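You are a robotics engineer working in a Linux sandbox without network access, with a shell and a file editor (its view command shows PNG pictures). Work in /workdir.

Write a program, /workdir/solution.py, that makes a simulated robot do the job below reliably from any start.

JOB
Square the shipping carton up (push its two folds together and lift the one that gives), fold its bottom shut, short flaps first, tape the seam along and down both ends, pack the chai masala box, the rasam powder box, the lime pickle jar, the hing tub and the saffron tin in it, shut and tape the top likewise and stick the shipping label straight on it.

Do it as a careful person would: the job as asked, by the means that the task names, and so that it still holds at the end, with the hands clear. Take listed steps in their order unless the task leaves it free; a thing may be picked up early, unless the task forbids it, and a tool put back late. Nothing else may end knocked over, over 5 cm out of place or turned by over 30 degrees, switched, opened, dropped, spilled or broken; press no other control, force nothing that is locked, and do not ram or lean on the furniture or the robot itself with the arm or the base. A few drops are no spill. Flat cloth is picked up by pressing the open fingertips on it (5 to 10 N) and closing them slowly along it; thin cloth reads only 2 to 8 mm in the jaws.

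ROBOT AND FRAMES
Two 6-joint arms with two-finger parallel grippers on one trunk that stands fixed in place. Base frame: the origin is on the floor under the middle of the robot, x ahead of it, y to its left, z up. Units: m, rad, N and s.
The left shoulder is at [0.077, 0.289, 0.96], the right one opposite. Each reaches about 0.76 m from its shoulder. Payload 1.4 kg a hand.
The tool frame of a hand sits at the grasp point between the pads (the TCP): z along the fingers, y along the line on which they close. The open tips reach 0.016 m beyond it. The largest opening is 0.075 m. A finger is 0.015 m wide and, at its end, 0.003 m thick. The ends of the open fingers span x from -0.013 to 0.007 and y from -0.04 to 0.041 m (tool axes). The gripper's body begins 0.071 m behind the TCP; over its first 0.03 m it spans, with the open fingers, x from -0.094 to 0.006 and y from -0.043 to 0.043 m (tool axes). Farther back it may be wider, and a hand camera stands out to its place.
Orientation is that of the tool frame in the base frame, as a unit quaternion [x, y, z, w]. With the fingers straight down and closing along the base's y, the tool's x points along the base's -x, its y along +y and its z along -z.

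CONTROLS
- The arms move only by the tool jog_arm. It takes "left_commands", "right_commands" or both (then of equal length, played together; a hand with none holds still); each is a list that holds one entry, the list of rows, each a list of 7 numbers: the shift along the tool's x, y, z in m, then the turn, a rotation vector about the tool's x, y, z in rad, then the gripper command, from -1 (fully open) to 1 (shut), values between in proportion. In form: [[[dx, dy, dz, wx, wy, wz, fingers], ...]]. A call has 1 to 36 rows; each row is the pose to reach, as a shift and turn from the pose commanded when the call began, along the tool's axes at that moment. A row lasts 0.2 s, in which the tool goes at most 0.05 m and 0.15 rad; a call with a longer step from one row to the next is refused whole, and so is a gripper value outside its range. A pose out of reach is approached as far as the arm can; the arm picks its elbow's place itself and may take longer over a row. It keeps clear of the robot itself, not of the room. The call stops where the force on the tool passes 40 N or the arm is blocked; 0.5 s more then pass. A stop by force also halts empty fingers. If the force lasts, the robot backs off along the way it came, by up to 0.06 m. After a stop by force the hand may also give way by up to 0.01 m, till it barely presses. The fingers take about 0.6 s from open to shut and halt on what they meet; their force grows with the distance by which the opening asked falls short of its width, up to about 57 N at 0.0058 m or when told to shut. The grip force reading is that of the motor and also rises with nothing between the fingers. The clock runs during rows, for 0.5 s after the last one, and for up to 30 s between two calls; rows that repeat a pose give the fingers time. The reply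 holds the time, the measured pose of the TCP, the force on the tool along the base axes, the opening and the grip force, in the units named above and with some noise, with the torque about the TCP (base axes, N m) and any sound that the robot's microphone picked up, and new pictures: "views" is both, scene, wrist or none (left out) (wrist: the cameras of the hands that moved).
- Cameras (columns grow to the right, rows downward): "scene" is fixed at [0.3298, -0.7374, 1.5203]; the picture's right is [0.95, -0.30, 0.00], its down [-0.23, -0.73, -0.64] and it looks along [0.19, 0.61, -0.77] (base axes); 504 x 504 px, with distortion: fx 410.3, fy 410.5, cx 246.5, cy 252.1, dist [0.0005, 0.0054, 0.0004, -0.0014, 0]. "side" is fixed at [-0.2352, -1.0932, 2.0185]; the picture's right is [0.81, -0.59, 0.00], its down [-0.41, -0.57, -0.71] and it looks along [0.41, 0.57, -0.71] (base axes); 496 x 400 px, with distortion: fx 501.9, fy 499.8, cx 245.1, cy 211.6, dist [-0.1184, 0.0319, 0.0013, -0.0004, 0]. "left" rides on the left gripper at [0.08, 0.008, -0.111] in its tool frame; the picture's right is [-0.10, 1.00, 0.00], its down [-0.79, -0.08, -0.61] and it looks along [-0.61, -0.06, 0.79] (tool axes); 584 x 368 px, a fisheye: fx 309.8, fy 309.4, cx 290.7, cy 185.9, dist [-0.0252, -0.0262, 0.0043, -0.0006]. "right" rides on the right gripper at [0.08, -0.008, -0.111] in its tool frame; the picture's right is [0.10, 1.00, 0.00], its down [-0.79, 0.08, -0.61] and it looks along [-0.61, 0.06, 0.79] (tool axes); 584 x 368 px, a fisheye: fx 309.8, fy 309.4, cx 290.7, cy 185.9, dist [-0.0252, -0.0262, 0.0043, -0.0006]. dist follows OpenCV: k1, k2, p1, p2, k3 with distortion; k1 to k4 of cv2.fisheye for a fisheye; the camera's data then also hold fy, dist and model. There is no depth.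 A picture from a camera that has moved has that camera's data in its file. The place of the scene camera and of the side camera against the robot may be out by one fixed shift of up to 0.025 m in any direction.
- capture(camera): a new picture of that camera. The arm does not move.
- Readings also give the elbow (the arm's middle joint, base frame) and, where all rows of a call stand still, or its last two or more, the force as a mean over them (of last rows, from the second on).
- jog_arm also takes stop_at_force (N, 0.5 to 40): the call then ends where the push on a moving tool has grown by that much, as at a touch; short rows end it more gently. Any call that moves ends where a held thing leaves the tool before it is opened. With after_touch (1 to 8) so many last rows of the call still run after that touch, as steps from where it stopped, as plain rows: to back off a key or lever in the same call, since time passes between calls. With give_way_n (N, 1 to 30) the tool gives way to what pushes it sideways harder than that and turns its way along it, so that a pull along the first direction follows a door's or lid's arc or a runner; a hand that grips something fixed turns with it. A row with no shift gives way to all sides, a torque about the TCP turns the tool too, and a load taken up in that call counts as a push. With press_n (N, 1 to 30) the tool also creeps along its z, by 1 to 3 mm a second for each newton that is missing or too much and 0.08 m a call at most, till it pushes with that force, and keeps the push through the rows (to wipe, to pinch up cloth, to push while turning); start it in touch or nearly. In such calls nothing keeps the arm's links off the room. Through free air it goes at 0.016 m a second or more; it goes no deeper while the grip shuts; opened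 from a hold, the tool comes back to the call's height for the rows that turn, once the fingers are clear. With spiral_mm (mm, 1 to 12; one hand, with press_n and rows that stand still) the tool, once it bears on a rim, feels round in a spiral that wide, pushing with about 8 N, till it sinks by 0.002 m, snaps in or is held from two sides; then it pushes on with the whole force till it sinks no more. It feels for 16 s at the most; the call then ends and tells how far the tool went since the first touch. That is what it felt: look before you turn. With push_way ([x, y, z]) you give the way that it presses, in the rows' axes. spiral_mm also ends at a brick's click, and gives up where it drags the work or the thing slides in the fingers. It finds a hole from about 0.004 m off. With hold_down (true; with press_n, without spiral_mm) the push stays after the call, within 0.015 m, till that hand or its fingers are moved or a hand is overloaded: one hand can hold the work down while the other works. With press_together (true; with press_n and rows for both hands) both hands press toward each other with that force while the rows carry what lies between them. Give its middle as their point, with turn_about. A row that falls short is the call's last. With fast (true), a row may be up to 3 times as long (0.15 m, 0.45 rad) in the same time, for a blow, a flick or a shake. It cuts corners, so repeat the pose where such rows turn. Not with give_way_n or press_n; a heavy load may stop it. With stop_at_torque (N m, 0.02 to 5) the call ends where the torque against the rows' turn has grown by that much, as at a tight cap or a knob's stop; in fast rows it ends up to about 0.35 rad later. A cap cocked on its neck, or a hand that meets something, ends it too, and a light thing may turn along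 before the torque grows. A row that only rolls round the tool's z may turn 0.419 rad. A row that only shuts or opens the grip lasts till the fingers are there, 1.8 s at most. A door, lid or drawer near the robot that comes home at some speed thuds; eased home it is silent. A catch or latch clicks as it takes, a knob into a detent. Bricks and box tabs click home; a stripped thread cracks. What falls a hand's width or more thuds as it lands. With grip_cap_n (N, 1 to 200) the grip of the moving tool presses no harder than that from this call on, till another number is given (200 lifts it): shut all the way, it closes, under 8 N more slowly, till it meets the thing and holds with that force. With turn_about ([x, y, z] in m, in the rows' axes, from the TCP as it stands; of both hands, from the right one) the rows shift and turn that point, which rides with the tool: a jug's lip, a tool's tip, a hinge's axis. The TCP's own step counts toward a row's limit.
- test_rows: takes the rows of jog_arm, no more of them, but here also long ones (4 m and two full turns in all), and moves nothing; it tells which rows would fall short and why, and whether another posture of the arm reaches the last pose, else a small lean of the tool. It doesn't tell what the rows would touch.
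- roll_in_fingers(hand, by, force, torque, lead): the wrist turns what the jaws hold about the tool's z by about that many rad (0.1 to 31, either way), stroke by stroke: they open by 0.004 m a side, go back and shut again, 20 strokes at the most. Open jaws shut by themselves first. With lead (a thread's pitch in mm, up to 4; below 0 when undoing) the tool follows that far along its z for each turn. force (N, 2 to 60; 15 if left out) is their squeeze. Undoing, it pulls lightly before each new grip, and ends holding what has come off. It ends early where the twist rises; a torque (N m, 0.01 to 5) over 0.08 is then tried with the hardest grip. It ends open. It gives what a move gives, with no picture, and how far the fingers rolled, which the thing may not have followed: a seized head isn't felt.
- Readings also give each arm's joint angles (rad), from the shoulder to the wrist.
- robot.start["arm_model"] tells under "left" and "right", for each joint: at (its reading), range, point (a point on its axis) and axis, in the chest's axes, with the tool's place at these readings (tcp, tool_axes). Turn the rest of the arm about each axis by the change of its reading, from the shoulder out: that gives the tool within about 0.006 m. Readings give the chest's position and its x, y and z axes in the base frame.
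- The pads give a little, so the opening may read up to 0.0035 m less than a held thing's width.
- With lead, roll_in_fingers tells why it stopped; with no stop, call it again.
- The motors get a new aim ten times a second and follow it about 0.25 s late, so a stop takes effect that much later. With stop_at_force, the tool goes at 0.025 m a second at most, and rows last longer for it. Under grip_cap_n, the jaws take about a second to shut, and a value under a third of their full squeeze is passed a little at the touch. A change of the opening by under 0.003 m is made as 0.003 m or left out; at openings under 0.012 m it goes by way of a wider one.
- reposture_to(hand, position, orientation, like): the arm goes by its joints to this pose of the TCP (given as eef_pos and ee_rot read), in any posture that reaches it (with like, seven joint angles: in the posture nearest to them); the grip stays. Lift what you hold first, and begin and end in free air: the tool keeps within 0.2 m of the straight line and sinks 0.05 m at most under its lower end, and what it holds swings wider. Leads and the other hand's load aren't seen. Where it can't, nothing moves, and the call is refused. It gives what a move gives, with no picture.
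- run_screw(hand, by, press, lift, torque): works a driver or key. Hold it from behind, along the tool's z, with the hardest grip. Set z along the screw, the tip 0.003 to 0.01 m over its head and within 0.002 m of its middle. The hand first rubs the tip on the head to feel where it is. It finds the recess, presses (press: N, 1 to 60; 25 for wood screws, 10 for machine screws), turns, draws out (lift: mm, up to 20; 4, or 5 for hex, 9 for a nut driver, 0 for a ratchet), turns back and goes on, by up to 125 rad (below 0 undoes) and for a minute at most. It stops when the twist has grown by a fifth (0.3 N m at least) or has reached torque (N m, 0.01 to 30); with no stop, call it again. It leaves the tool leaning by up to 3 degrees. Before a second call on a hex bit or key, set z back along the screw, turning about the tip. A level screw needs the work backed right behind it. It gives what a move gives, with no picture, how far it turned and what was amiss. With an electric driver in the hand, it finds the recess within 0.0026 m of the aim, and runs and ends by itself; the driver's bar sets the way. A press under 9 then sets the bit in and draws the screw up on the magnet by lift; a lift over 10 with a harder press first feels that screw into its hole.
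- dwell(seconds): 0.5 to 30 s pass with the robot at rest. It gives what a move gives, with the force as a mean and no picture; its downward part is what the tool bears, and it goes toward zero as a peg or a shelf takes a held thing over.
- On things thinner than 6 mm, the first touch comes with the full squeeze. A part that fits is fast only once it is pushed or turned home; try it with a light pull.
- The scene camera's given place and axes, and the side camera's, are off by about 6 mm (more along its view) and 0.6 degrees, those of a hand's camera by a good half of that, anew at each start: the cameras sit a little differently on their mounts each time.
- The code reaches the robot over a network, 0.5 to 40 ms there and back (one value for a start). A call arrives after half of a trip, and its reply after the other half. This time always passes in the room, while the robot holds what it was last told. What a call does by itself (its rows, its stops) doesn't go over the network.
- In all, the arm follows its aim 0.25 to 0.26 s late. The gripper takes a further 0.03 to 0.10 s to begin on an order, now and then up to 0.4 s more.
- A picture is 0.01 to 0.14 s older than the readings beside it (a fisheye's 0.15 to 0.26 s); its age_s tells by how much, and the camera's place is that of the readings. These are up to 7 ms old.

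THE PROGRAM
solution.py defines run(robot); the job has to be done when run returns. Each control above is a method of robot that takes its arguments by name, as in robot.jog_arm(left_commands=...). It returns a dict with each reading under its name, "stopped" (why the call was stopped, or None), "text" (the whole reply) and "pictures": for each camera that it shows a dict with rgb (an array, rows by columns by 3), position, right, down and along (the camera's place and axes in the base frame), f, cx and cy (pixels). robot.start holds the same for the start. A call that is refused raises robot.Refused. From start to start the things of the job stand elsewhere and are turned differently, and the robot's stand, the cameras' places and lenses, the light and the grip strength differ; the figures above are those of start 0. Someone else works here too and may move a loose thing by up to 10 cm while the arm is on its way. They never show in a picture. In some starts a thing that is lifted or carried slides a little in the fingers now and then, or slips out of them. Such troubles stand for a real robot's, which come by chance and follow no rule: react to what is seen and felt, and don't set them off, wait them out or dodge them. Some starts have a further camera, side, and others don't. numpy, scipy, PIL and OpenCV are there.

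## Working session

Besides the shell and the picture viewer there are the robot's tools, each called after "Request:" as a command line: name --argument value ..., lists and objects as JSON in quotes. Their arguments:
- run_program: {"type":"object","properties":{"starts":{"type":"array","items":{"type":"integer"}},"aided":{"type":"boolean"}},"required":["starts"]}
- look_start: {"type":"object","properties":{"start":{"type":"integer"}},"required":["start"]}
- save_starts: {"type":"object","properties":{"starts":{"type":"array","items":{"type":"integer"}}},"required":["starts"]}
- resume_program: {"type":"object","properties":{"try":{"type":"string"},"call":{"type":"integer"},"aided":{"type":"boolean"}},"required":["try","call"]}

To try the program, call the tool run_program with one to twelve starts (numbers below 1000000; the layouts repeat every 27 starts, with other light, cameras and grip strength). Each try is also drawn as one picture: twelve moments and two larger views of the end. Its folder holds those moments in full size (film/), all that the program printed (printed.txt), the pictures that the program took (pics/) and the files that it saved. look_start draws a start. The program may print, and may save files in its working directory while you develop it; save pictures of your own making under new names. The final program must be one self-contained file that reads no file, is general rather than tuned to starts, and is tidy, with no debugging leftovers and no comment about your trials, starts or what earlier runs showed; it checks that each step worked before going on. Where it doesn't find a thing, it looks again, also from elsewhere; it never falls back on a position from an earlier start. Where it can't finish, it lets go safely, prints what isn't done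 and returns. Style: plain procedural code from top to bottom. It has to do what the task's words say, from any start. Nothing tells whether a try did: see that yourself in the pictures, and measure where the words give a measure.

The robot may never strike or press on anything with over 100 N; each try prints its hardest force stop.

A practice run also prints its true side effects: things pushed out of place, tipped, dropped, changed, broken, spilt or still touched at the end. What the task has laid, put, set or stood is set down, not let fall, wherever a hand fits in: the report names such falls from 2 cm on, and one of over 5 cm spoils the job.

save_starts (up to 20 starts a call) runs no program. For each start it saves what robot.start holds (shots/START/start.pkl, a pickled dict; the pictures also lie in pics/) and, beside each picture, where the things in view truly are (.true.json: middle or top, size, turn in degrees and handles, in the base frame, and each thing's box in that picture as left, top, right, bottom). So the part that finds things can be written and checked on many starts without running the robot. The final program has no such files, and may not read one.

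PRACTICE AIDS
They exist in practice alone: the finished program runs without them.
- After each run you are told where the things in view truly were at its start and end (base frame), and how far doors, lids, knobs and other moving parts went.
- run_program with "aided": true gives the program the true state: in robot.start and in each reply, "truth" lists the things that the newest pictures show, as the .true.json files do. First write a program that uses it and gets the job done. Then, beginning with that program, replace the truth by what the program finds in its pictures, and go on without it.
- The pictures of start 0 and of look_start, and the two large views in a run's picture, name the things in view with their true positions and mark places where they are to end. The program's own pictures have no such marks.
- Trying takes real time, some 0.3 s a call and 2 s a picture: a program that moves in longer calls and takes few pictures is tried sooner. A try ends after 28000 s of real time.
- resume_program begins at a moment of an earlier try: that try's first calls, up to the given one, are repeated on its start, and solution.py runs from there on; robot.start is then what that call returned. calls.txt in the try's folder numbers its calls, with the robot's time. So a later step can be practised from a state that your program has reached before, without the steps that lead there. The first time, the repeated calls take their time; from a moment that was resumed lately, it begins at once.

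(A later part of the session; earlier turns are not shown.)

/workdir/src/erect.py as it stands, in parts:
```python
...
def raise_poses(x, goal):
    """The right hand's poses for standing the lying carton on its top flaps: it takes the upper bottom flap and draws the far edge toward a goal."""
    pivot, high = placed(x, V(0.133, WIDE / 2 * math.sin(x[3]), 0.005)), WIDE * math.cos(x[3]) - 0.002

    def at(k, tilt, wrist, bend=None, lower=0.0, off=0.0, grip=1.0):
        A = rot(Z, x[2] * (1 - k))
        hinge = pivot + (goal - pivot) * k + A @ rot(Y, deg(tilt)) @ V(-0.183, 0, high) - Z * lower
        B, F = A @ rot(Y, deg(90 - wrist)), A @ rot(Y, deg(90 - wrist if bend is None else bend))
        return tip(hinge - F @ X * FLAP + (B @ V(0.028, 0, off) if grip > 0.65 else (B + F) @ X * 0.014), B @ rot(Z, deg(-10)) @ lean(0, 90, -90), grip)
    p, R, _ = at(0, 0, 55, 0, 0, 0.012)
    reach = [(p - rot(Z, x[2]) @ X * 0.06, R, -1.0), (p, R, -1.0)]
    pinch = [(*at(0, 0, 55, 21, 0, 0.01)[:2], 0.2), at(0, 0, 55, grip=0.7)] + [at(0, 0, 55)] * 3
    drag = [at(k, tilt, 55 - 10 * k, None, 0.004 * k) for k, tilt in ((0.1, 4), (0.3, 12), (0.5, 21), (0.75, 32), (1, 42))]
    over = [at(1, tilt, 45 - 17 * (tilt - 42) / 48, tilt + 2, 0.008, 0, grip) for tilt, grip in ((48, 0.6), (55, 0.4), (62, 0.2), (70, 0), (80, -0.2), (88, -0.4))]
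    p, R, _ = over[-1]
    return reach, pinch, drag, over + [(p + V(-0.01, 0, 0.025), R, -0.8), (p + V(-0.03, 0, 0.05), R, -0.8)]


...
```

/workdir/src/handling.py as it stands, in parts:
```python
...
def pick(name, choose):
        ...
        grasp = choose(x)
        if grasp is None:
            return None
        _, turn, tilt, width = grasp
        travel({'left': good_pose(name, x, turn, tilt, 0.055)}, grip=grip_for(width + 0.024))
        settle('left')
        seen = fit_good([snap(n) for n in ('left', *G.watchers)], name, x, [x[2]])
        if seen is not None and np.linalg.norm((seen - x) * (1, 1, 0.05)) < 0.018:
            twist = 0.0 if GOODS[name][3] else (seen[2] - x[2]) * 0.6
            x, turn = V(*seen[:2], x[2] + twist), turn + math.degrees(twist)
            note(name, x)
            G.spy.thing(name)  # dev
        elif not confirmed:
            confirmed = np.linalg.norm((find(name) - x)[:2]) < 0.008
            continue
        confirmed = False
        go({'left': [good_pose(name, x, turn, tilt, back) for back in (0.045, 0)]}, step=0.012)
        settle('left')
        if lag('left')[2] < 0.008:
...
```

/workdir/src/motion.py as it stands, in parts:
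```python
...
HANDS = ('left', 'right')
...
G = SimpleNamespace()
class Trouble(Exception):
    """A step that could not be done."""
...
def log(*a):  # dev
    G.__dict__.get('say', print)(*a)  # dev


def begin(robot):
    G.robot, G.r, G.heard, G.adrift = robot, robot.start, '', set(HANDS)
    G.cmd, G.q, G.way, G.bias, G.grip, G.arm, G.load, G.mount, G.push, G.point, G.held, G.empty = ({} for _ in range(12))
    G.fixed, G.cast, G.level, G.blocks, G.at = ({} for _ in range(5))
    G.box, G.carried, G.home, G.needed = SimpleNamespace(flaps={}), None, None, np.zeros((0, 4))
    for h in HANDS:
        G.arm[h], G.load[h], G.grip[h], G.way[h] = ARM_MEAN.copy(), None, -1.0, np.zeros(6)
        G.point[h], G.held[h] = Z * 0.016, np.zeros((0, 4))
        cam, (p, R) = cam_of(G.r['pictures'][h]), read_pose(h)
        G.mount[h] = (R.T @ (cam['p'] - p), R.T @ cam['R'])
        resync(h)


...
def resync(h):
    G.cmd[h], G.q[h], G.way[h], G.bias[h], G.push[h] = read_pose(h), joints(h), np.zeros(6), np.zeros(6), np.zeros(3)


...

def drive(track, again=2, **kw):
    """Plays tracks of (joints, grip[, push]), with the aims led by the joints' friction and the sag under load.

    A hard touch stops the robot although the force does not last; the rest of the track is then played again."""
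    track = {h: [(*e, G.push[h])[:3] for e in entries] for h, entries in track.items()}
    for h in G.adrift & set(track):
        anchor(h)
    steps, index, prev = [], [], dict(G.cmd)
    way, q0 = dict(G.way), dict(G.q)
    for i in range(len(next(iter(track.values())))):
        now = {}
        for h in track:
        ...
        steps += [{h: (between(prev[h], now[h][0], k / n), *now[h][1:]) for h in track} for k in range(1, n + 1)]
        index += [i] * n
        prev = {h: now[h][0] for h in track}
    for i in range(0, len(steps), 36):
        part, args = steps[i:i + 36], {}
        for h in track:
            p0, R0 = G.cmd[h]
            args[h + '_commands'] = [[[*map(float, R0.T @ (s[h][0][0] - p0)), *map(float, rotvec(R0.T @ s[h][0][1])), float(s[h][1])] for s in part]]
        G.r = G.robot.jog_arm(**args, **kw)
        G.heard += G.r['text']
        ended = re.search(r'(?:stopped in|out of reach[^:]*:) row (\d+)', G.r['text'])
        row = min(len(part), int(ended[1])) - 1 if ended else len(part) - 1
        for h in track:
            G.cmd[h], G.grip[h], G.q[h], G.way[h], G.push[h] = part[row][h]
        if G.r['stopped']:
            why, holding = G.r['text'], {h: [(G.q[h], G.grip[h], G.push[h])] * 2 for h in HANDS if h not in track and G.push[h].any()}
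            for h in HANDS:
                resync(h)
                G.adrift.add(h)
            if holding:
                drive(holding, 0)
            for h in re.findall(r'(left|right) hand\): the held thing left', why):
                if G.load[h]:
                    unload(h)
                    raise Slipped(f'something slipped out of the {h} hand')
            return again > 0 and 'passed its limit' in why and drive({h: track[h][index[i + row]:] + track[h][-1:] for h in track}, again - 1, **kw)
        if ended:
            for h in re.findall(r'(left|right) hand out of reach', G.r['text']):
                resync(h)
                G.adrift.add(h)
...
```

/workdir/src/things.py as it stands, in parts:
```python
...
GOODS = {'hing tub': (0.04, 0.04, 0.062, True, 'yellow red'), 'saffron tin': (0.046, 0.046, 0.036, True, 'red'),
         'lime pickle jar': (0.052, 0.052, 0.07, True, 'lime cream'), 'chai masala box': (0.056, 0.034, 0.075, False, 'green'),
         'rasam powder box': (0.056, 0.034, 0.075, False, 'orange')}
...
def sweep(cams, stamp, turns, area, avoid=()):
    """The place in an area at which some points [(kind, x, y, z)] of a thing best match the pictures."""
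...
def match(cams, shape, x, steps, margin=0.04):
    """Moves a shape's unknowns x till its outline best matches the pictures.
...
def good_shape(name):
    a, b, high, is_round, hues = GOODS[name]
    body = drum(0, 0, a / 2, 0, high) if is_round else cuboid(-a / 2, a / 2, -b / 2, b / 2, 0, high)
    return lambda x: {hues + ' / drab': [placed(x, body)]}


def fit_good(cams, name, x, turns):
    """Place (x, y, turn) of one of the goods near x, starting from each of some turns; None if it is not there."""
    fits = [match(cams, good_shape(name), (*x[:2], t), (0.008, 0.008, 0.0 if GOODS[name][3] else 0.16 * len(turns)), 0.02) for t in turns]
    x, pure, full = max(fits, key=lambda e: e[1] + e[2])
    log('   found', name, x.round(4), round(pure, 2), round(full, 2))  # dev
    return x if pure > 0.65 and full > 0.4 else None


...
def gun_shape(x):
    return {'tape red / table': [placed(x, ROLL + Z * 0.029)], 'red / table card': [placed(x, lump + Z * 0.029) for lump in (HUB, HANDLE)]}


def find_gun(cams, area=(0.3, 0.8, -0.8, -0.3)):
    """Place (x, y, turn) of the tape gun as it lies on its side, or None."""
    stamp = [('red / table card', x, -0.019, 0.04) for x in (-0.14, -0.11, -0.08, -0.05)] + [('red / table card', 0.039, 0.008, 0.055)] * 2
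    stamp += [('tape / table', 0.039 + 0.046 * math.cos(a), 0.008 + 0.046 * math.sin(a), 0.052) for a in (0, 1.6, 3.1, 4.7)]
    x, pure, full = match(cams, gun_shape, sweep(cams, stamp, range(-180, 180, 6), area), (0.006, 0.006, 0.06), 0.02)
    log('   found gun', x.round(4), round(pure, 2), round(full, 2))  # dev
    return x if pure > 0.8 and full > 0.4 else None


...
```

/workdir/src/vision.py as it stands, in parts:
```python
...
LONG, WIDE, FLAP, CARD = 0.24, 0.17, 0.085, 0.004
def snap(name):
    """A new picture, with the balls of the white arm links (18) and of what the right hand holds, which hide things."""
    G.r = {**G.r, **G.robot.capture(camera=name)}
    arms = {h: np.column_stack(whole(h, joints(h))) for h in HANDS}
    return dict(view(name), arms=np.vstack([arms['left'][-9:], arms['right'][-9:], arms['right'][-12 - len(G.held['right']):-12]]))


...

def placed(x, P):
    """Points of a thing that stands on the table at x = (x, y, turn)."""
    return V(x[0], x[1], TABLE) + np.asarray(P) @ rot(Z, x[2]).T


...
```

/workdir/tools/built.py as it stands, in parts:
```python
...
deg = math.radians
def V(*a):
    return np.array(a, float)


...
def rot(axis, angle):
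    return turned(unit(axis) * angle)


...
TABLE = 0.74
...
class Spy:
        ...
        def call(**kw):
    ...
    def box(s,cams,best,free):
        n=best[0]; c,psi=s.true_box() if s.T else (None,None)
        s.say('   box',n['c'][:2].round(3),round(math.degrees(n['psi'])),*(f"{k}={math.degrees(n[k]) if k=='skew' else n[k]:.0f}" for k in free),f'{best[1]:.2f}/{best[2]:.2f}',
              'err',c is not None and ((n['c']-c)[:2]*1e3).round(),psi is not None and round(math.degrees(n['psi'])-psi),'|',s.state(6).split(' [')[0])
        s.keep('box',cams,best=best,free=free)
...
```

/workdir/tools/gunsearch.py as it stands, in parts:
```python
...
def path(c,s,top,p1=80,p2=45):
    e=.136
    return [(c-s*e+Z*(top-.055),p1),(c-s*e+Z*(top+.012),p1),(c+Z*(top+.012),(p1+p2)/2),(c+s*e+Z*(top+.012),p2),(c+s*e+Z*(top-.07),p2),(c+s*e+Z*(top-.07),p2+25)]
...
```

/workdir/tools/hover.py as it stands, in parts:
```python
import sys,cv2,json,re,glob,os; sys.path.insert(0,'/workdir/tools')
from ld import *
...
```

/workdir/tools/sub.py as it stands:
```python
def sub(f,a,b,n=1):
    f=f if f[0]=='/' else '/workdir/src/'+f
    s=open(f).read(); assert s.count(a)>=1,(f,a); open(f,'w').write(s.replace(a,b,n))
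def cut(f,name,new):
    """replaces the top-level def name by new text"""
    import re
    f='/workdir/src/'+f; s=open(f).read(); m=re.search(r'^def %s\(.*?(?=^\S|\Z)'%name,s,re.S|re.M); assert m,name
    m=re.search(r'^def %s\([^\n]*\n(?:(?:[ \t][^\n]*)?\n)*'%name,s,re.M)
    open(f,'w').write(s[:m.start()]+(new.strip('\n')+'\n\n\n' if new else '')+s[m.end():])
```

```bash
cd /workdir; cat src/pack.py src/carton.py
```

```text
from seal import *

# Places in the carton, in the order they are filled: across, along it by the hand's tilt, and the goods that go there.
FAR_END, MIDDLE = {45: -0.089, 41: -0.087, 49: -0.09}, {30: -0.031, 26: -0.028, 34: -0.033, 38: -0.035}
NEAR_END = {8: 0.08, 13: 0.08, 18: 0.078, 24: 0.07, 30: 0.062}
SMALL, BOXES = ('saffron tin', 'hing tub'), ('chai masala box', 'rasam powder box')
SLOTS = [(0.029, FAR_END, SMALL), (-0.031, FAR_END, SMALL), (-0.002, MIDDLE, ('lime pickle jar',)), (0.034, NEAR_END, BOXES), (-0.025, NEAR_END, BOXES)]


def way_in(name, tilt, slot):
    """The left hand's way down into the open carton with one of the goods; slot is (across, along, the hand's turn, its sideways lean)."""
    v, u, turn, side = slot
    A, turn = rot(Z, G.box.psi), turn + math.degrees(G.box.psi) - 90
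    B = rot(A @ Y, -deg(side))
    p, R = V(*G.box.c[:2], TABLE + 0.013) + A @ V(v, u, 0) + B @ Z * grip_height(name, tilt), B @ lean(turn, tilt)
    middle = A @ V(0.04 * deg(side) - 0.6 * v, np.clip(u - 0.02 * (abs(u) < 0.05), -0.07, 0.06) - u, 0)

    def steep(p):
        return p, lean(turn, next((t for t in range(tilt, 76, 2) if solve('left', p, lean(turn, t))[1] > 0.2), 76))
    return [steep(p + middle + Z * 0.2), steep(p + middle + Z * 0.11), (p + middle * 0.7 + Z * 0.05, R), (p, R)]


def roomiest(name, tilt, v, u):
    """The slot near a place in the carton that leaves the hand and what it holds the most room and reach: (crowding, slot)."""
    load, near = good_balls(name, np.zeros(3), 0, tilt), [b for n, b in G.blocks.items() if n not in ('table', name)]

    def crowding(slot):
        spare = []
        for p, R in way_in(name, tilt, slot)[1:]:
            q, margin = solve('left', p, R)
            P, r = balls('left', q, GOODS[name][1] + 0.012)
            P, r = np.vstack([P, p + load[:, :3] @ R.T]), np.r_[r, load[:, 3]]
            spare.append([(margin - 0.1) * 0.08, *(gaps(P, r, [b]).min() for b in near)])
        return np.exp(-np.min(spare, 0) / 0.005).sum() + 0.1 * (((slot - (v, u, 0, 0)) / (0.006, 0.005, 20, 10)) ** 2).sum()
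    slot = V(v, u, 0, 0)
    least = crowding(slot)
    for size in (2, 2, 1, 1):
        for step in np.vstack([np.diag(V(0.002, 0.002, 3, 2) * size * sign) for sign in (1, -1)]):
            while abs(slot[3] + step[3]) <= 8 and (less := crowding(slot + step)) < least:
                slot, least = slot + step, less
    return least, slot


def pack_one(name, v, tilts):
    """Puts one of the goods at a place in the carton; returns whether it could be taken for that."""
    slots = {tilt: roomiest(name, tilt, v, u) for tilt, u in tilts.items()}

    def choose(x):
        grasp = min(grasps(name, x, tilts, True), key=lambda g: slots[g[2]][0] + math.exp(-1 - g[0] / 0.005), default=None)
        if grasp: log('   slot', name, round(slots[grasp[2]][0], 2), (slots[grasp[2]][1] * (1e3, 1e3, 1, 1)).round(), np.round(grasp, 3))  # dev
        return grasp

    def ways():
        way = way_in(name, G.carried[2], slots[G.carried[2]][1])
        return way, way[-2::-1]
    return bring(name, choose, ways)


def pack():
    """Packs the goods, the far end of the carton first."""
    left, G.needed = list(GOODS), np.zeros((0, 4))
    for v, tilts, kinds in SLOTS:
        recheck(left)
        names, moved = [name for name in kinds if name in left], []
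        while not (done := next((name for name in names if pack_one(name, v, tilts)), None)):
            others = sorted(set(left) - set(names), key=lambda name: np.linalg.norm((G.at[name] - G.at[names[0]])[:2]))
            moved.append(next((name for name in names + others if name not in moved and park(name, tilts if name in names else ())), None))
            if moved[-1] is None:
                raise Trouble(f'the {names[0]} cannot be reached')
        left.remove(done)
        see_box('right')
    for name in GOODS:
        del G.blocks[name]


def laying_pose(way, u, z, tilt=72, grip=1.0):
    """The left hand's pose with the label's free end over the far long flap; way is (turn against the label, tilt, roll) of its pinch."""
    return tip(spot((G.box.c, G.box.psi), 0.042, u, z), lean(math.degrees(G.box.psi) - 90 + way[0], tilt, way[2]), grip)


def take_label():
    """Pinches the label's free end and draws it off the feeder; returns the way it is held."""
    for _ in range(4):
        x = G.at['label']

        def at(way, back, up, grip=1.0):
            return tip(placed(x, V(-0.037 - 0.008 * abs(math.sin(deg(way[0]))) - back, 0, 0.075 + up)), lean(math.degrees(x[2]) + way[0], *way[1:]), grip)

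        def ease(way):
            poses = [at(way, 0, 0), at(way, 0.05, 0), at(way, 0.09, 0.09), laying_pose(way, 0.02, 0.085, 76), laying_pose(way, 0.14, 0.04)]
            return min(0.012, merit('left', poses, ('feeder', 'label'), (), 0.036)) - 1.2e-4 * abs(way[0]) - 4e-4 * abs(way[1] - 78)
        way = max(((twist, tilt, roll) for twist in (0, -15, -30, -45) for tilt in (78, 70, 62) for roll in (90, -90)), key=ease)
        travel({'left': at(way, 0.05, 0.004)}, grip=0.0)
        settle('left')
        seen = find_label([snap(n) for n in ('left', *G.watchers)], (x[0] - 0.02, x[0] + 0.02, x[1] - 0.02, x[1] + 0.02))
        if seen is not None and np.linalg.norm((seen - x)[:2]) < 0.02:
            go({'left': [at(way, 0, 0, 0.0)]}, step=0.008)
            settle('left')
            fingers('left', 0.5)
            fingers('left', 1.0)
            log('   pinch label', way, G.r['left_width'], G.r['left_grasp_force'])  # dev
            if pinched('left'):
                go({'left': [at(way, 0.02, 0.012)]}, step=0.005)
                go({'left': [at(way, 0.06, 0.04), at(way, 0.09, 0.09)]}, step=0.01)
                del G.blocks['label']
                return way
            go({'left': [at(way, 0, 0, 0.0), at(way, 0.05, 0.004, 0.0)]}, step=0.012)
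        find('label')
    raise Trouble('the label could not be taken')


def check_label():
    """Looks whether the label lies straight on the carton."""
    box = see_box(*HANDS)

    def shape(x):
        return {'white / card tape': [spot(box, x[0], x[1], 0.003) + cuboid(-0.038, 0.038, -0.057, 0.057, 0, 0) @ rot(Z, box[1] + x[2]).T]}
    x, pure, full = match(G.cams, shape, (0.042, 0, 0), (0.01, 0.01, 0.08))
    log('   label seen', (x[:2] * 1000).round(), round(math.degrees(x[2]), 1), pure, full)  # dev
    G.spy.label()  # dev
    if pure < 0.7 or full < 0.35 or abs(x[2]) > deg(12):
        raise Trouble('the label does not lie straight on the carton')


def stick_label():
    """Lays the label lengthwise on the far long flap and dabs it down."""
    see_box(*HANDS)
    find('label')
    way = take_label()
    box = see_box('right')

    def at(*a, **kw):
        return laying_pose(way, *a, **kw)

    def dab(u, z, down=0.0, v=0.042):
        return (*tip(spot(box, v, u, z), rot(Z, box[1]) @ lean(-10, 25, -80)), 1.0, -Z * down)
    G.held['left'] = np.array([(0, 0.05 * np.sign(way[2]), 0.09, 0.04)])
    travel({'left': at(0.05, 0.1, 76)})
    unload('left')
    go({'left': [at(0.02, 0.085, 76)]}, step=0.015)
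    settle('left')
    go({'left': [at(0.02, 0.055, 76), at(0.028, 0.04, 76), at(0.035, 0.022, 74), at(0.037, 0.01)]}, step=0.008)
    travel({'right': dab(-0.04, 0.05)}, grip=1.0)
    settle('right')
    go({'right': [dab(-0.04, 0.002), dab(-0.04, 0.002, 8), dab(-0.04, 0.002, 8)]}, step=0.008)
    go({'left': [at(0.037, 0.012, grip=0.75)] * 3 + [at(0.055, 0.014, grip=0.75), at(0.08, 0.018, grip=0.75)]}, step=0.005)
    go({'left': [at(0.14, 0.04, grip=0.75)]}, step=0.015)
    go({'right': [dab(-0.04, 0.002, 3), dab(-0.04, 0.02)]})
    travel({'left': LOOKOUT['left']}, grip=-1.0)
    for u in (-0.015, 0.015, 0.042):
        go({'right': [dab(u, 0.02), dab(u, 0.002), dab(u, 0.002, 7), dab(u, 0.002, 7), dab(u, 0.002, 2), dab(u, 0.02)]}, step=0.012)
    go({'right': [dab(0.042, 0.06)]})
    check_label()
from things import *

RIM = 0.051
SIDES = ('left', 'right', 'far', 'near')
CARDBOARD = 'card tape / table paper'
LOOKOUT = {'left': (V(0.28, 0.13, 1.04), lean(-72, 38, -70)), 'right': (V(0.22, -0.34, 1.02), lean(0, 45, -35))}


def sides(c, psi, skew=0.0):
    """For each side of a carton whose rim has its middle at c: the middle of its hinge, its outward direction and its length."""
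    square, leaning = rot(Z, psi), rot(Z, psi + skew)
    return {'left': (c + square @ Y * LONG / 2 - Z * CARD, leaning @ Y, WIDE), 'right': (c - square @ Y * LONG / 2 - Z * CARD, -leaning @ Y, WIDE),
            'far': (c + leaning @ X * WIDE / 2, square @ X, LONG), 'near': (c - leaning @ X * WIDE / 2, -square @ X, LONG)}


def panels(c, psi, skew, flaps, legs):
    """Walls and upper flaps as (middle of one edge, its direction, way to the opposite edge, length); legs: the lower flaps are straight."""
    out = {}
    for name, (hinge, n, length) in sides(c, psi, skew).items():
        a, along = deg(flaps[name]), np.cross(Z, n)
        out['wall ' + name] = (hinge, along, -Z * (2 * (hinge[2] - c[2] + RIM) + (FLAP if legs else 0.002)), length)
        out['flap ' + name] = (hinge, along, (Z * math.cos(a) - n * math.sin(a)) * FLAP, length - 0.006)
    return out


def sheets(parts):
    """The panels, with their thickness, cut into lumps that are small enough to stay convex in a fisheye's picture."""
    out = []
    for mid, along, way, length in parts.values():
        A = np.array([along * length, way, unit(np.cross(along, way)) * CARD])
        out += [mid + cuboid(a, a + 0.5, 0, 1, -0.5, 0.5) @ A for a in (-0.5, 0)]
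    return out


def set_box(**news):
    """Notes what is known of the standing carton (c, psi, skew, legs, angles of the upper flaps), also as obstacles."""
    box = G.box
    for key, value in news.items():
        (box.flaps if key in SIDES else vars(box))[key] = value
    box.c = V(*box.c[:2], TABLE + (2 * RIM + FLAP if box.legs else 2 * RIM + 0.002))
    G.blocks.pop('carton', None)
    for name, (mid, along, way, length) in panels(box.c, box.psi, box.skew, box.flaps, box.legs).items():
        G.blocks[name] = (mid + way / 2, frame(way, x=along), V(length, CARD, np.linalg.norm(way)) / 2)
    return box.c, box.psi


def look(*hands):
    """New pictures from the fixed cameras, and from these hands once they are at their lookouts."""
    away = {h: LOOKOUT[h] for h in hands if np.abs(reach(h, *LOOKOUT[h]) - G.q[h]).max() > 0.02 or G.grip[h] > -1}
    if away:
        travel(away, grip=-1.0, hold=2)
    G.cams = [snap(name) for name in (*hands, *G.watchers)]
    if hands: log('   lookout', *((lag(h) * 1000).round() for h in hands)) if max(np.linalg.norm(lag(h)) for h in hands) > 0.007 else 0  # dev
    return G.cams


def fit_box(cams, legs, free, guess=None, loose=1.0):
    """Fits the standing carton's place, and its skew and flaps if named in free. Returns the news, the fit's purity and its score."""
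    box = G.box
    rim = TABLE + (2 * RIM + FLAP if legs else 2 * RIM + 0.002)

    def news(x):
        return {'skew': box.skew, **box.flaps, 'c': V(x[0], x[1], rim), 'psi': x[2], 'legs': legs, **dict(zip(free, x[3:]))}

    def shape(x):
        n = news(x)
        return {CARDBOARD: sheets(panels(n['c'], n['psi'], n['skew'], n, legs))}
    x = [*(guess or (*box.c[:2], box.psi)), *(box.skew if k == 'skew' else box.flaps[k] for k in free)]
    x, pure, _ = match(cams, shape, x, [0.012 * loose, 0.012 * loose, 0.08 * loose, *(0.08 if k == 'skew' else 12 for k in free)], 0.04 * loose)
    return news(x), pure, covered(cams, shape(x))


def covered(cams, parts):
    """The share of the cardboard in and just round an outline that lies inside it."""
    inside = near = 0.0
    for w in windows(cams, parts, 0.03):
        for crop, mask in outlines(w, parts):
            reach = int(0.025 * w[2] * w[0]['f'][0] / np.linalg.norm(parts[CARDBOARD][0][0] - w[0]['p'])) | 1
            card = np.maximum(crop, 0) / w[2] ** 2
            inside, near = inside + card[mask > 0].sum(), near + card[cv2.dilate(mask, np.ones((2 * reach + 1,) * 2)) > 0].sum()
    return inside / (near + 1)


def see_box(*hands, free=(), close=()):
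    """Measures the standing carton, also with hands that stay close to it; returns the middle of its rim and its turn."""
    cams = look(*hands) + [snap(h) for h in close]
    best = fit_box(cams, G.box.legs, free)
    if min(best[1:]) < 0.94:
        tries = [fit_box(cams, G.box.legs, free, (*(G.box.c[:2] + d), G.box.psi), 3.0) for d in ((0, 0), (0.06, 0), (-0.06, 0), (0, 0.06), (0, -0.06))]
        best = max([best] + tries, key=lambda e: e[1] + e[2])
    G.box.sure = min(best[1:])
    set_box(**best[0])
    G.spy.box(cams, best, free)  # dev
    return G.box.c, G.box.psi


def tape_seen(way):
    """What the last look showed at some distances along the seam from its middle and on down the end walls: tape (1), bare card (-1) or neither."""
    A, u = rot(Z, G.box.psi), np.clip(way, -0.122, 0.122)
    P = G.box.c + np.stack(np.broadcast_arrays(V(-0.045, -0.012, 0.012, 0.045)[:, None], u, 0.002 - np.abs(way - u)), -1) @ A.T
    out = np.where((way == u)[:, None], Z, np.sign(u)[:, None] * (A @ Y))
    tape, bare = np.zeros((2, len(way)), bool)
    for cam in G.cams:
        brown(cam)
        px, to = project(cam, P), cam['p'] - P[1]
        rb, rg = sample(cam['rb'], px), sample(cam['rg'], px)
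        card = is_card(rb, rg) & in_view(cam, px, 2) & (sample(unhidden(cam), px) > 0.9)
        shown = card[0] & card[3] & ((to * out).sum(1) > 0.2 * np.linalg.norm(to, axis=1))
        more = rb[1:3].max(0) - np.maximum(rb[0], rb[3])
        tape, bare = tape | (shown & (more > 0.13)), bare | (shown & card[1] & card[2])
    return np.where(tape, 1, -1 * bare)


def lying_frame(x):
    """Middle and axes of the opened carton as it lies on a long wall, bottom flaps toward the robot; x = (x, y, turn, skew)."""
    return V(x[0], x[1], TABLE + WIDE / 2 * math.cos(x[3]) + CARD / 2), rot(Z, x[2]) @ rot(Y, -math.pi / 2)


def lying_shape(x):
    mid, A = lying_frame(x)
    return {CARDBOARD: [mid + lump @ A.T for lump in sheets(panels(Z * RIM, 0, x[3], dict.fromkeys(SIDES, 0), True))]}


def see_lying(guess):
    """Place (x, y, turn, skew) of the lying carton and how well that fits."""
    cams = look(*HANDS)
    fits = [match(cams, lying_shape, (*guess[:3], deg(skew)), (0.015, 0.015, 0.08, 0.15), 0.07) for skew in (-18, -45, -75)]
    x, pure, cover = max(((x, pure, covered(cams, lying_shape(x))) for x, pure, _ in fits), key=lambda e: e[1] + e[2])
    G.spy.lying(cams, x, pure, cover)  # dev
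    return x, min(pure, cover)


def see_flat(guess):
    """Place (x, y, turn) of the flat carton, looked for near a guess and then everywhere."""
    cams = look(*HANDS)

    def shape(x):
        return {CARDBOARD: [placed(x, cuboid(a * 0.135, (a + 1) * 0.135, b * 0.1025, (b + 1) * 0.1025, 0.002, 0.012)) for a in (-1, 0) for b in (-2, -1, 0, 1)]}
    x, pure, _ = match(cams, shape, guess, (0.015, 0.015, 0.08), 0.07)
    if min(pure, covered(cams, shape(x))) < 0.94:
        anew = find_flat(cams)
        if anew is None:
            raise Trouble('the flat carton is not to be seen')
        anew[2] += math.pi * round((guess[2] - anew[2]) / math.pi)
        x, pure, _ = match(cams, shape, anew, (0.01, 0.01, 0.05), 0.05)
    G.spy.flat(cams, x, pure, covered(cams, shape(x)))  # dev
    G.blocks['carton'] = block((*x[:2], TABLE + 0.007), x[2], (0.272, 0.41, 0.014))
    return x
```

```bash
cd /workdir; cat tools/sub.py; cat > /tmp/e1.py <<'EOF'
import sys; sys.path.insert(0,'/workdir/tools')
from sub import *
# --- broken-off calls
sub('motion.py','''def drive(track, again=2, **kw):''','''def ask(call, **args):
    """Makes a call that moves nothing, and again where the controller breaks it off."""
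    for _ in range(3):
        try:
            G.r = {**G.r, **call(**args)}
            return
        except G.robot.Refused:
            pass
    raise Trouble('the robot does not answer')


def halted(moving):
    """After a stop both hands' commands are their readings; a hand that was holding something down pushes again."""
    holding = {h: [(G.q[h], G.grip[h], G.push[h])] * 2 for h in HANDS if h not in moving and G.push[h].any()}
    for h in HANDS:
        resync(h)
        G.adrift.add(h)
    if holding:
        drive(holding, 0)


def drive(track, again=2, **kw):''')
sub('motion.py','''    A hard touch stops the robot although the force does not last; the rest of the track is then played again."""''',
'''    Where the controller breaks a call off, or a hard touch stops the robot, the rest of the track is played again."""''')
sub('motion.py','''        G.r = G.robot.jog_arm(**args, **kw)
        G.heard''','''        try:
            G.r = G.robot.jog_arm(**args, **kw)
        except G.robot.Refused as refusal:
            log('   !! refused', refusal)  # dev
            G.refusals += 1
            if G.refusals > 8:
                raise Trouble(str(refusal))
            ask(G.robot.dwell, seconds=0.5)
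            halted(track)
            row = min(range(len(part)), key=lambda k: max(np.abs(part[k][h][2] - G.q[h]).max() for h in track))
            return drive({h: track[h][index[i + row]:] for h in track}, again, **kw)
        G.heard''')
sub('motion.py','''            why, holding = G.r['text'], {h: [(G.q[h], G.grip[h], G.push[h])] * 2 for h in HANDS if h not in track and G.push[h].any()}
            for h in HANDS:
                resync(h)
                G.adrift.add(h)
            if holding:
                drive(holding, 0)
''','''            why = G.r['text']
            halted(track)
''')
sub('motion.py',"G.robot, G.r, G.heard, G.adrift = robot, robot.start, '', set(HANDS)","G.robot, G.r, G.heard, G.adrift, G.refusals = robot, robot.start, '', set(HANDS), 0")
sub('vision.py',"    G.r = {**G.r, **G.robot.capture(camera=name)}\n","    ask(G.robot.capture, camera=name)\n")
# --- places with a height
cut('vision.py','placed','''def placed(x, P):
    """Points of a thing that stands at x = (x, y, turn) on the table, or at x = (x, y, turn, height) above it."""
    return V(x[0], x[1], TABLE + sum(x[3:])) + np.asarray(P) @ rot(Z, x[2]).T
''')
sub('erect.py',"placed(x, V(0.133, WIDE / 2","placed(x[:3], V(0.133, WIDE / 2")
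sub('things.py','''    fits = [match(cams, good_shape(name), (*x[:2], t), (0.008, 0.008, 0.0 if GOODS[name][3] else 0.16 * len(turns)), 0.02) for t in turns]
''','''    steps = (0.008, 0.008, 0.0 if GOODS[name][3] else 0.16 * len(turns), 0.003)
    fits = [match(cams, good_shape(name), (*x[:2], t, 0), steps, 0.02) for t in turns]
''')
sub('things.py',"    return x if pure > 0.65 and full > 0.4 else None","    return x[:3] if pure > 0.65 and full > 0.4 else None")
EOF
python3 /tmp/e1.py; sed -n 100,239p src/erect.py
```

```text
def sub(f,a,b,n=1):
    f=f if f[0]=='/' else '/workdir/src/'+f
    s=open(f).read(); assert s.count(a)>=1,(f,a); open(f,'w').write(s.replace(a,b,n))
def cut(f,name,new):
    """replaces the top-level def name by new text"""
    import re
    f='/workdir/src/'+f; s=open(f).read(); m=re.search(r'^def %s\(.*?(?=^\S|\Z)'%name,s,re.S|re.M); assert m,name
    m=re.search(r'^def %s\([^\n]*\n(?:(?:[ \t][^\n]*)?\n)*'%name,s,re.M)
    open(f,'w').write(s[:m.start()]+(new.strip('\n')+'\n\n\n' if new else '')+s[m.end():])
    """Poses of both hands on the folds of the carton at x as a function of the walls' angle.

    The right fingertips reach past their fold; at REST the hand's body bears on the top."""
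    A = rot(Z, x[2])

    def poses(angle, squeeze=0.0, down=0.0, press=0.0, past=0.003, gap=0.0, up=0.0):
        left, right = V(0, 0.205, 0.004), V(0, 0.205 - LONG - WIDE * math.cos(deg(angle)), 0.004 + WIDE * math.sin(deg(angle)))
        push, share = A @ unit(right - left) * squeeze, np.interp(angle, (55, 90), (0, 1))
        tilt = max(8, angle - 100)
        L, R = A @ rot(Y, -deg(along + (30 - along) * share)) @ lean(-90, 15 + 18 * share, -90), A @ rot(Y, -deg(5)) @ lean(90, -tilt, 90)
        past = min(past, REST - 0.021 * math.tan(deg(tilt)))
        return {'left': (*tip(placed(x, left + V(0, 0.003 + gap, up - 0.004)), L), 1.0, push - Z * down),
                'right': (placed(x, right + V(0, -gap, up)) - R @ V(0, 0.002 + min(past / 4, 0.02), 0.016 - past), R, 1.0, -push - Z * press)}
    return poses


def opening(x):
    """The left hand's lean along the fold that suits it best for opening the carton at x, and the room that the opening needs."""
    def some(along):
        return [fold_poses(x, along)(angle, gap=0.015)['left'] for angle in (0, 70, 90)]
    along = max((12, 18, 24, 30, 36), key=lambda along: merit('left', some(along)[:1], ('table', 'carton'), GOODS, 0.0))
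    leaning = placed(x, [(a, 0.2 + up, up) for a in np.linspace(-0.136, 0.136, 9) for up in (0.03, 0.06, 0.09)])
    return along, room_for(some(along), np.vstack([flat_outline(x), leaning]))


def crack(poses, force):
    """Pushes the two folds together and lifts the right one; returns whether it gave, else the carton is laid down again."""
    def apart():
        return np.linalg.norm(fingertip('left') - fingertip('right'))
    travel(poses(0, gap=0.015, up=0.04), grip=1.0)
    together([poses(0, gap=0.012, up=0.008)], step=0.012)
    settle(*HANDS)
    together([poses(0, gap=0.01)], step=0.002)
    together([poses(0, 0, 3, gap=0.008)] + [poses(0, squeeze, 5) for squeeze in (0, 3, 5, 8, 8)], step=0.005)
    steps = [poses(0, squeeze, 6) for squeeze in (8, *np.linspace(10, force, 8), *np.linspace(force, 14, 4))]
    for s in steps:
        s['right'] = (s['right'][0] + Z * 0.034, *s['right'][1:3], s['right'][3] - Z)
    together(steps, step=0.006)
    log('   crack', force, round(apart(), 3), *((fingertip(h)[2] - TABLE).round(3) for h in HANDS))  # dev
    if apart() > 0.37 and fingertip('right')[2] > TABLE + 0.02:
        steps = [poses(*e) for e in ((20, 12, 5), (30, 11, 5), (45, 9, 4, 0, 0.006), (60, 6, 4, 0, 0.01))]
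        together(steps, step=0.012)
        log('   60', round(apart(), 3))  # dev
        if apart() < 0.388:
            return True
        together(steps[-2::-1] + [poses(3, 8, 5), poses(0)], step=0.012)
    together([poses(0, gap=0.01, up=0.03), poses(0, gap=0.015, up=0.06)])
    return False


def bend_open(x, along):
    """Raises the walls; then the right hand alone bends them well past square, since they spring back."""
    x = x + np.clip(lag('left')[1], -0.02, 0.02) * Y
    poses = fold_poses(x, along)
    together([poses(*e) for e in ((75, 4, 4, 0, 0.014), (90, 3, 3, 0, 0.018), (94, 3, 3, 0, 0.02))], step=0.012)
    log('   94', *((lag(h) * 1000).round() for h in HANDS))  # dev
    together([poses(97, 2, 2, 2, REST)] + [poses(99, 2, 2, 7, REST)] * 3, step=0.012)
    log('   99', *((lag(h) * 1000).round() for h in HANDS))  # dev
    go({'left': [poses(99)['left'], poses(99, gap=0.008, up=0.04)['left']]}, step=0.015)
    note_lying(V(*placed(x, V(0, 0.095, 0))[:2], x[2], 0))
    travel({'left': LOOKOUT['left']}, grip=-1.0)
    go({'right': [poses(angle, 1, 0, press, REST)['right'] for angle, press in ((110, 6), (120, 5), (130, 5), (137, 6), (137, 8), (137, 8))]}, step=0.012)
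    log('   138', (lag('right') * 1000).round())  # dev
    go({'right': [poses(angle, 0, 0, press, REST)['right'] for angle, press in ((130, 3), (115, 2), (100, 1), (85, 0))]}, step=0.015)
    go({'right': [poses(85, past=REST, gap=0.03, up=0.02)['right'], poses(85, gap=0.06, up=0.02)['right']]}, step=0.02)


def note_lying(x):
    G.lying = x
    G.blocks['carton'] = block((*x[:2], TABLE + WIDE / 2 * math.cos(x[3])), x[2], (0.272, LONG - WIDE * math.sin(x[3]), WIDE * math.cos(x[3]) + 0.004))


def square_up():
    """Opens the flat carton to a tube that lies on a long wall."""
    x = see_flat(G.flat)
    for attempt in range(4):
        x = align(x)
        along, zone = opening(x)
        clear_away(zone)
        if crack(fold_poses(x, along), 29 + 2 * attempt):
            bend_open(x, along)
        guess = V(*placed(x, V(0, 0.075, 0))[:2], x[2], deg(-12))
        note_lying(guess)
        seen, sure = see_lying(guess)
        note_lying(seen)
        if sure > 0.9 and deg(-35) < seen[3] < deg(20):
            return
        x = see_flat(x)
    raise Trouble('the carton would not open')


def pinched(h):
    """Whether a hand's shut fingers hold card or paper."""
    return G.r[h + '_width'] > 0.0012 or G.r[h + '_grasp_force'] > 1.12 * G.empty[h]


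def raise_poses(x, goal):
    """The right hand's poses for standing the lying carton on its top flaps: it takes the upper bottom flap and draws the far edge toward a goal."""
    pivot, high = placed(x[:3], V(0.133, WIDE / 2 * math.sin(x[3]), 0.005)), WIDE * math.cos(x[3]) - 0.002

    def at(k, tilt, wrist, bend=None, lower=0.0, off=0.0, grip=1.0):
        A = rot(Z, x[2] * (1 - k))
        hinge = pivot + (goal - pivot) * k + A @ rot(Y, deg(tilt)) @ V(-0.183, 0, high) - Z * lower
        B, F = A @ rot(Y, deg(90 - wrist)), A @ rot(Y, deg(90 - wrist if bend is None else bend))
        return tip(hinge - F @ X * FLAP + (B @ V(0.028, 0, off) if grip > 0.65 else (B + F) @ X * 0.014), B @ rot(Z, deg(-10)) @ lean(0, 90, -90), grip)
    p, R, _ = at(0, 0, 55, 0, 0, 0.012)
    reach = [(p - rot(Z, x[2]) @ X * 0.06, R, -1.0), (p, R, -1.0)]
    pinch = [(*at(0, 0, 55, 21, 0, 0.01)[:2], 0.2), at(0, 0, 55, grip=0.7)] + [at(0, 0, 55)] * 3
    drag = [at(k, tilt, 55 - 10 * k, None, 0.004 * k) for k, tilt in ((0.1, 4), (0.3, 12), (0.5, 21), (0.75, 32), (1, 42))]
    over = [at(1, tilt, 45 - 17 * (tilt - 42) / 48, tilt + 2, 0.008, 0, grip) for tilt, grip in ((48, 0.6), (55, 0.4), (62, 0.2), (70, 0), (80, -0.2), (88, -0.4))]
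    p, R, _ = over[-1]
    return reach, pinch, drag, over + [(p + V(-0.01, 0, 0.025), R, -0.8), (p + V(-0.03, 0, 0.05), R, -0.8)]


def stand_up():
    """Stands the lying carton up, bottom flaps on top."""
    for _ in range(3):
        goal = V(max(0.335, G.table[0] + 0.012), G.work[1] - 0.055, TABLE)
        reach, pinch, drag, over = raise_poses(G.lying, goal)
        travel({'right': reach[0]}, grip=-1.0)
        go({'right': reach[1:]}, step=0.02)
        if not go({'right': pinch}, step=0.008):
            go({'right': pinch[-3:]}, step=0.008)
        log('   pinch', G.r['right_width'], G.r['right_grasp_force'])  # dev
        if pinched('right'):
            go({'right': drag}, step=0.015)
            go({'right': over}, step=0.012)
            set_box(c=V(goal[0] + 0.135, goal[1] + 0.03), psi=0.0, skew=deg(-20), legs=True, left=0, right=0, far=-5, near=0)
            see_box(*HANDS, free=('skew',))
            if G.box.sure > 0.9:
                return
            for name in panels(G.box.c, 0, 0, G.box.flaps, True):
                del G.blocks[name]
        else:
            go({'right': reach[::-1]}, step=0.02)
        x, sure = see_lying(G.lying)
        note_lying(x)
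        if sure < 0.85:
            break
    raise Trouble('the carton could not be stood up')
```

```bash
cd /workdir; cat > /tmp/e2.py <<'EOF'
import sys; sys.path.insert(0,'/workdir/tools')
from sub import *
sub('handling.py','''            twist = 0.0 if GOODS[name][3] else (seen[2] - x[2]) * 0.6
            x, turn = V(*seen[:2], x[2] + twist), turn + math.degrees(twist)
''','''            ahead, twist = rot(Z, deg(turn)) @ X, 0.0 if GOODS[name][3] else (seen[2] - x[2]) * 0.6
            x, turn = V(*(seen - 0.4 * ahead * ((seen - x) @ ahead))[:2], x[2] + twist), turn + math.degrees(twist)
''')
cut('things.py','find_gun','''def fit_gun(cams, x, margin):
    """Place of the tape gun near x, or None if it is not there."""
    near, pure, full = match(cams, lambda y: gun_shape((*y, *x[3:])), x[:3], (0.006, 0.006, 0.06), margin)
    log('   found gun', near.round(4), x[3:], round(pure, 2), round(full, 2))  # dev
    return V(*near, *x[3:]) if pure > 0.8 and full > 0.4 else None


def find_gun(cams):
    """Place of the tape gun as it lies on its side: on the right of the table, elsewhere on it or on the carton; else None."""
    stamp = [('red / table card', x, -0.019, 0.04) for x in (-0.14, -0.11, -0.08, -0.05)] + [('red / table card', 0.039, 0.008, 0.055)] * 2
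    stamp += [('tape / table', 0.039 + 0.046 * math.cos(a), 0.008 + 0.046 * math.sin(a), 0.052) for a in (0, 1.6, 3.1, 4.7)]
    areas = [((0.3, 0.8, -0.8, -0.3), 0.0), ((0.22, 0.85, -0.86, 0.3), 0.0)]
    if G.box.flaps:
        areas.append((np.repeat(G.box.c[:2], 2) + (-0.16, 0.16, -0.16, 0.16), G.box.c[2] - TABLE))
    for area, high in areas:
        x = fit_gun(cams, V(*sweep(cams, [(*e[:3], e[3] + high) for e in stamp], range(-180, 180, 6), area), high), 0.02)
        if x is not None:
            return x
    return None
''')
EOF
python3 /tmp/e2.py; cat tools/dry.py; cat tools/ld.py; cat tools/gunsearch.py | head -40
```

```text
"""Kinematic dry run over layouts: dry.py [layouts]; reports the least joint margin and room per stage."""
import sys,os,json,glob,inspect; sys.path.insert(0,'/workdir/tools')
import built as B
from built import *
def truth(s):
    T={}
    for f in glob.glob(f'/workdir/shots/{s}/pics/*.true.json'):
        for t in json.load(open(f))['things']: T[t['name']]=t
    return T
class Quiet:
    def __getattr__(s,n): return lambda *a,**k: None
def dry(s,verbose=False,last=99):
    T=truth(s); st=pickle.load(open(f'/workdir/shots/{s}/start.pkl','rb')); G.__dict__.clear(); begin(SimpleNamespace(start=st)); G.r=dict(G.r); G.spy=Quiet(); G.watchers=[]; out=[]; worst={}; rows=[0]
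    G.say=lambda *a: (out.append(' '.join(map(str,a))) if verbose or 'route' in str(a[0]) and a[2]>.005 or 'clear' in a[0] else None)
    b,l=T['shipping carton back wall'],T['shipping carton left wall']; u=unit((V(*l['centre'])-V(*b['centre']))*V(1,1,0)); flat=V(*(V(*b['centre'])+u*.085)[:2],math.atan2(u[1],u[0])-math.pi/2)
    def fdrive(track,again=0,**kw):
        who=[f.function for f in inspect.stack(0) if f.filename.endswith('built.py') and f.function not in('go','together','travel','fingers','settle','ease','rips','press','<genexpr>')][0]
        for h,tr in track.items():
            for e in tr[::2]+tr[-1:]:
                q=e[0]; G.grip[h]=e[1]; p,R=place_of(h,q); m=min((q-LIM[:,0]).min(),(LIM[:,1]-q).min(),q[2]-.24017); P,r=balls(h,q)
                near={n:gaps(P[22*(n in('table','feeder','label')):],r[22*(n in('table','feeder','label')):],[bl]).min() for n,bl in G.blocks.items() if n[:5] not in('wall ','flap ','carto') and not(n=='table' and len(G.held[h])) and not (who in('pick','put','lower') and n==getattr(G,'cur',None)) and not(who in('take_gun','lay_gun') and n in('gun','handle'))}
                o=other(h); M=whole(o,track[o][min(len(track[o])-1,[id(x) for x in tr].index(id(e)))][0] if o in track else G.q[o]); near['mate']=(np.linalg.norm(P[:,None]-M[0],axis=2)-r[:,None]-M[1]).min()
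                n=min(near,key=near.get); w=worst.setdefault((stage[0],who,h[0]),[9,9,'',''])
                if m<w[0]: w[0]=m; w[3]=f'j{np.argmin(np.minimum(q-LIM[:,0]-V(0,0,.205,0,0,0),LIM[:,1]-q))+1}'+(f' {q.round(2)} {p.round(3)}' if 'Q' in os.environ else '')
                if near[n]<w[1]: w[1:3]=near[n],n
            G.q[h]=tr[-1][0]
        rows[0]+=len(tr)+2.5; G.heard+='rip'
        w=getattr(G,'want',.0215); G.r.update(left_width=w if who in('pick','put','lower') else .003,right_width=.0215 if who=='take_gun' else .003,left_grasp_force=58,right_grasp_force=58)
        return True
    B.drive=fdrive; B.pose=aim; B.settle=lambda *a,**k:None; B.dwell=lambda t:None; B.snap=lambda n:None
    def cal():
        G.empty={h:45 for h in HANDS}; G.q={h:solve(h,*LOOKOUT[h])[0] for h in HANDS}; return flat
    B.calibrate=cal
    edge=EDGE.get(s%27,(.3,.4,-.76,.72))
    B.find_edge=lambda c,ax,lo,hi,al: edge[0] if ax==0 else edge[1] if lo>0 else edge[2]
    B.find_leaflet=lambda c: V(edge[3],-.22,0)
    def thing(c,n,*a):
        G.cur=n
        if n in G.at: return G.at[n]
        t=T.get({'gun':'red tape gun','label':'shipping label'}.get(n,n)) or dict(centre=(flat[0],flat[1]-.32),yaw=10)
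        return V(*t['centre'][:2],deg(wrap(t['yaw']+90*(n=='label'))))
    B.fit_good=lambda c,n,x,t:x; B.recheck=lambda n:None; B.tape_seen=lambda w:np.ones(len(w),int); B.spot_thing=B.find_good=thing; B.find_label=lambda c,*a: G.at['label']; B.match=lambda c,sh,x,*a:(x,1,1)
    def sflat(g):
        look(*HANDS); G.blocks['carton']=block((*g[:2],TABLE+.007),g[2],(.272,.41,.014)); return V(*g)
    def sbox(*hands,free=(),close=()):
        look(*hands); G.box.sure=1
        for k in free:
            if k in('far','near') : G.box.flaps[k]=90
        return set_box()
    B.see_flat=sflat; B.see_box=sbox; B.see_lying=lambda g:(look(*HANDS) and g,1)
    ocrack,opick=ORIG; B.crack=lambda *a: ocrack(*a) or True
    def fpick(name,choose):
        def ch(x):
            g=choose(x); G.cur=name
            if g: G.want=g[3]-.001
            return g
        return opick(name,ch)
    B.pick=fpick; stage=[0]
    def fplaces():
        OP()
        if 'WORK' in os.environ: G.work=V(*eval(os.environ['WORK']))
    B.choose_places=fplaces
    def freach(h,p,R):
        q=OR(h,p,R)
        if G.eased>EE:
            who=[f.function for f in inspect.stack(0) if f.filename.endswith('built.py') and f.function not in('go','together','travel','fingers','settle','ease','rips','press','<genexpr>','<dictcomp>')][0]
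            k=f'{stage[0]}:{who}/{h[0]}'; eased[k]=max(eased.get(k,0),G.eased)
        return q
    B.sight_gun=lambda b:None; B.check_label=lambda:None; B.roller_at=lambda box:(aim('right')[0]+aim('right')[1]@G.point['right']-box[0])@rot(Z,box[1])
    B.reach=freach; eased={}
    try:
        for i,(n,f) in enumerate(STEPS[:last+1]): stage[0]=i; f()
    except Trouble as e: out.append(f'TROUBLE {e} '+str({n[:4]:G.at[n].round(2).tolist() for n in (*GOODS,'label')}))
    bad=[f'{k[0]}:{k[1]}/{k[2]}'+(f' m{v[0]:.2f}{v[3]}' if v[0]<MM else '')+(f' {v[2]}{v[1]*1e3:.0f}' if v[1]<GG else '') for k,v in worst.items() if v[0]<MM or v[1]<GG]
    print(s,vars(G).get('bench'),vars(G).get('work'),f'{rows[0]*.2:.0f}s','|',', '.join(bad),'| eased',' '.join(f'{k}={v}' for k,v in eased.items())); [print('     ',o) for o in out]
ORIG=(B.crack,B.pick); OP=B.choose_places; OR=B.reach; EE=int(os.environ.get('EE',2)); MM=float(os.environ.get('MM',.085)); GG=float(os.environ.get('GG',.002))
EDGE=pickle.load(open('/workdir/data/edges.pkl','rb')) if os.path.exists('/workdir/data/edges.pkl') else {}
if __name__=='__main__':
    for s in map(int,sys.argv[1:]): dry(s,'V' in os.environ,int(os.environ.get('LAST',99)))
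import sys,pickle,glob
sys.path.insert(0,'/workdir/tools')
import built
from built import *
class Quiet:
    def __getattr__(s,n): return lambda *a,**k: None
def load(run,ck):
    d=pickle.load(open(f'/workdir/runs/{run}/ck_{ck}.pkl','rb')); spy=d.pop('_spy'); G.__dict__.update(d); G.spy=Quiet(); return spy
from t import *
from motion import *
ROLLER=V(.1415,-.0505,0)
def grasp(gx,t,flip):
    R=rot(Y,-deg(t))@DOWN
    if flip: R=R@rot(Z,math.pi)
    return V(gx,-.019,0)+R[:,2]*0.0,R
def gun(p,s,psi):
    a=deg(psi); gx=-math.cos(a)*s-math.sin(a)*Z; gy=-math.sin(a)*s+math.cos(a)*Z
    R=np.column_stack([gx,gy,np.cross(gx,gy)]); return p-R@ROLLER,R
def path(c,s,top,p1=80,p2=45):
    e=.136
    return [(c-s*e+Z*(top-.055),p1),(c-s*e+Z*(top+.012),p1),(c+Z*(top+.012),(p1+p2)/2),(c+s*e+Z*(top+.012),p2),(c+s*e+Z*(top-.07),p2),(c+s*e+Z*(top-.07),p2+25)]
if __name__=='__main__':
  for flip in (0,1):
    for t in (-30,-15,0,15,30,45,60):
        g=grasp(-.06,t,flip)
        pk=[]
        for yaw in (-20,0,10,20,40):
            R=rot(Z,deg(yaw)); pk.append(round(ik('right',V(.5,-.55,.769)+R@g[0],R@g[1])[1],2))
        out=[]
        for gam in range(-180,180,15):
            s=rot(Z,deg(gam))@X; tot=[]
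            for top in (.925,.845):
                best=(-9,)
                for x in (.40,.45,.5,.55):
                    for y in (-.35,-.28,-.21,-.15):
                        m=9
                        for p,psi in path(V(x,y,0),s,top):
                            o,R=gun(p,s,psi); m=min(m,ik('right',o+R@g[0],R@g[1])[1])
                            if m<best[0]: break
                        best=max(best,(m,x,y))
                tot.append(best)
            out.append((min(b[0] for b in tot),gam,tot[0][1:],tot[1][1:]))
        out.sort(reverse=True)
        print(flip,t,'pick',[float(x) for x in pk],' | '.join(f'{m:.2f} g{gam} {a} {b}' for m,gam,a,b in out[:3]), 'ok:',sorted(o[1] for o in out if o[0]>0.1))
```

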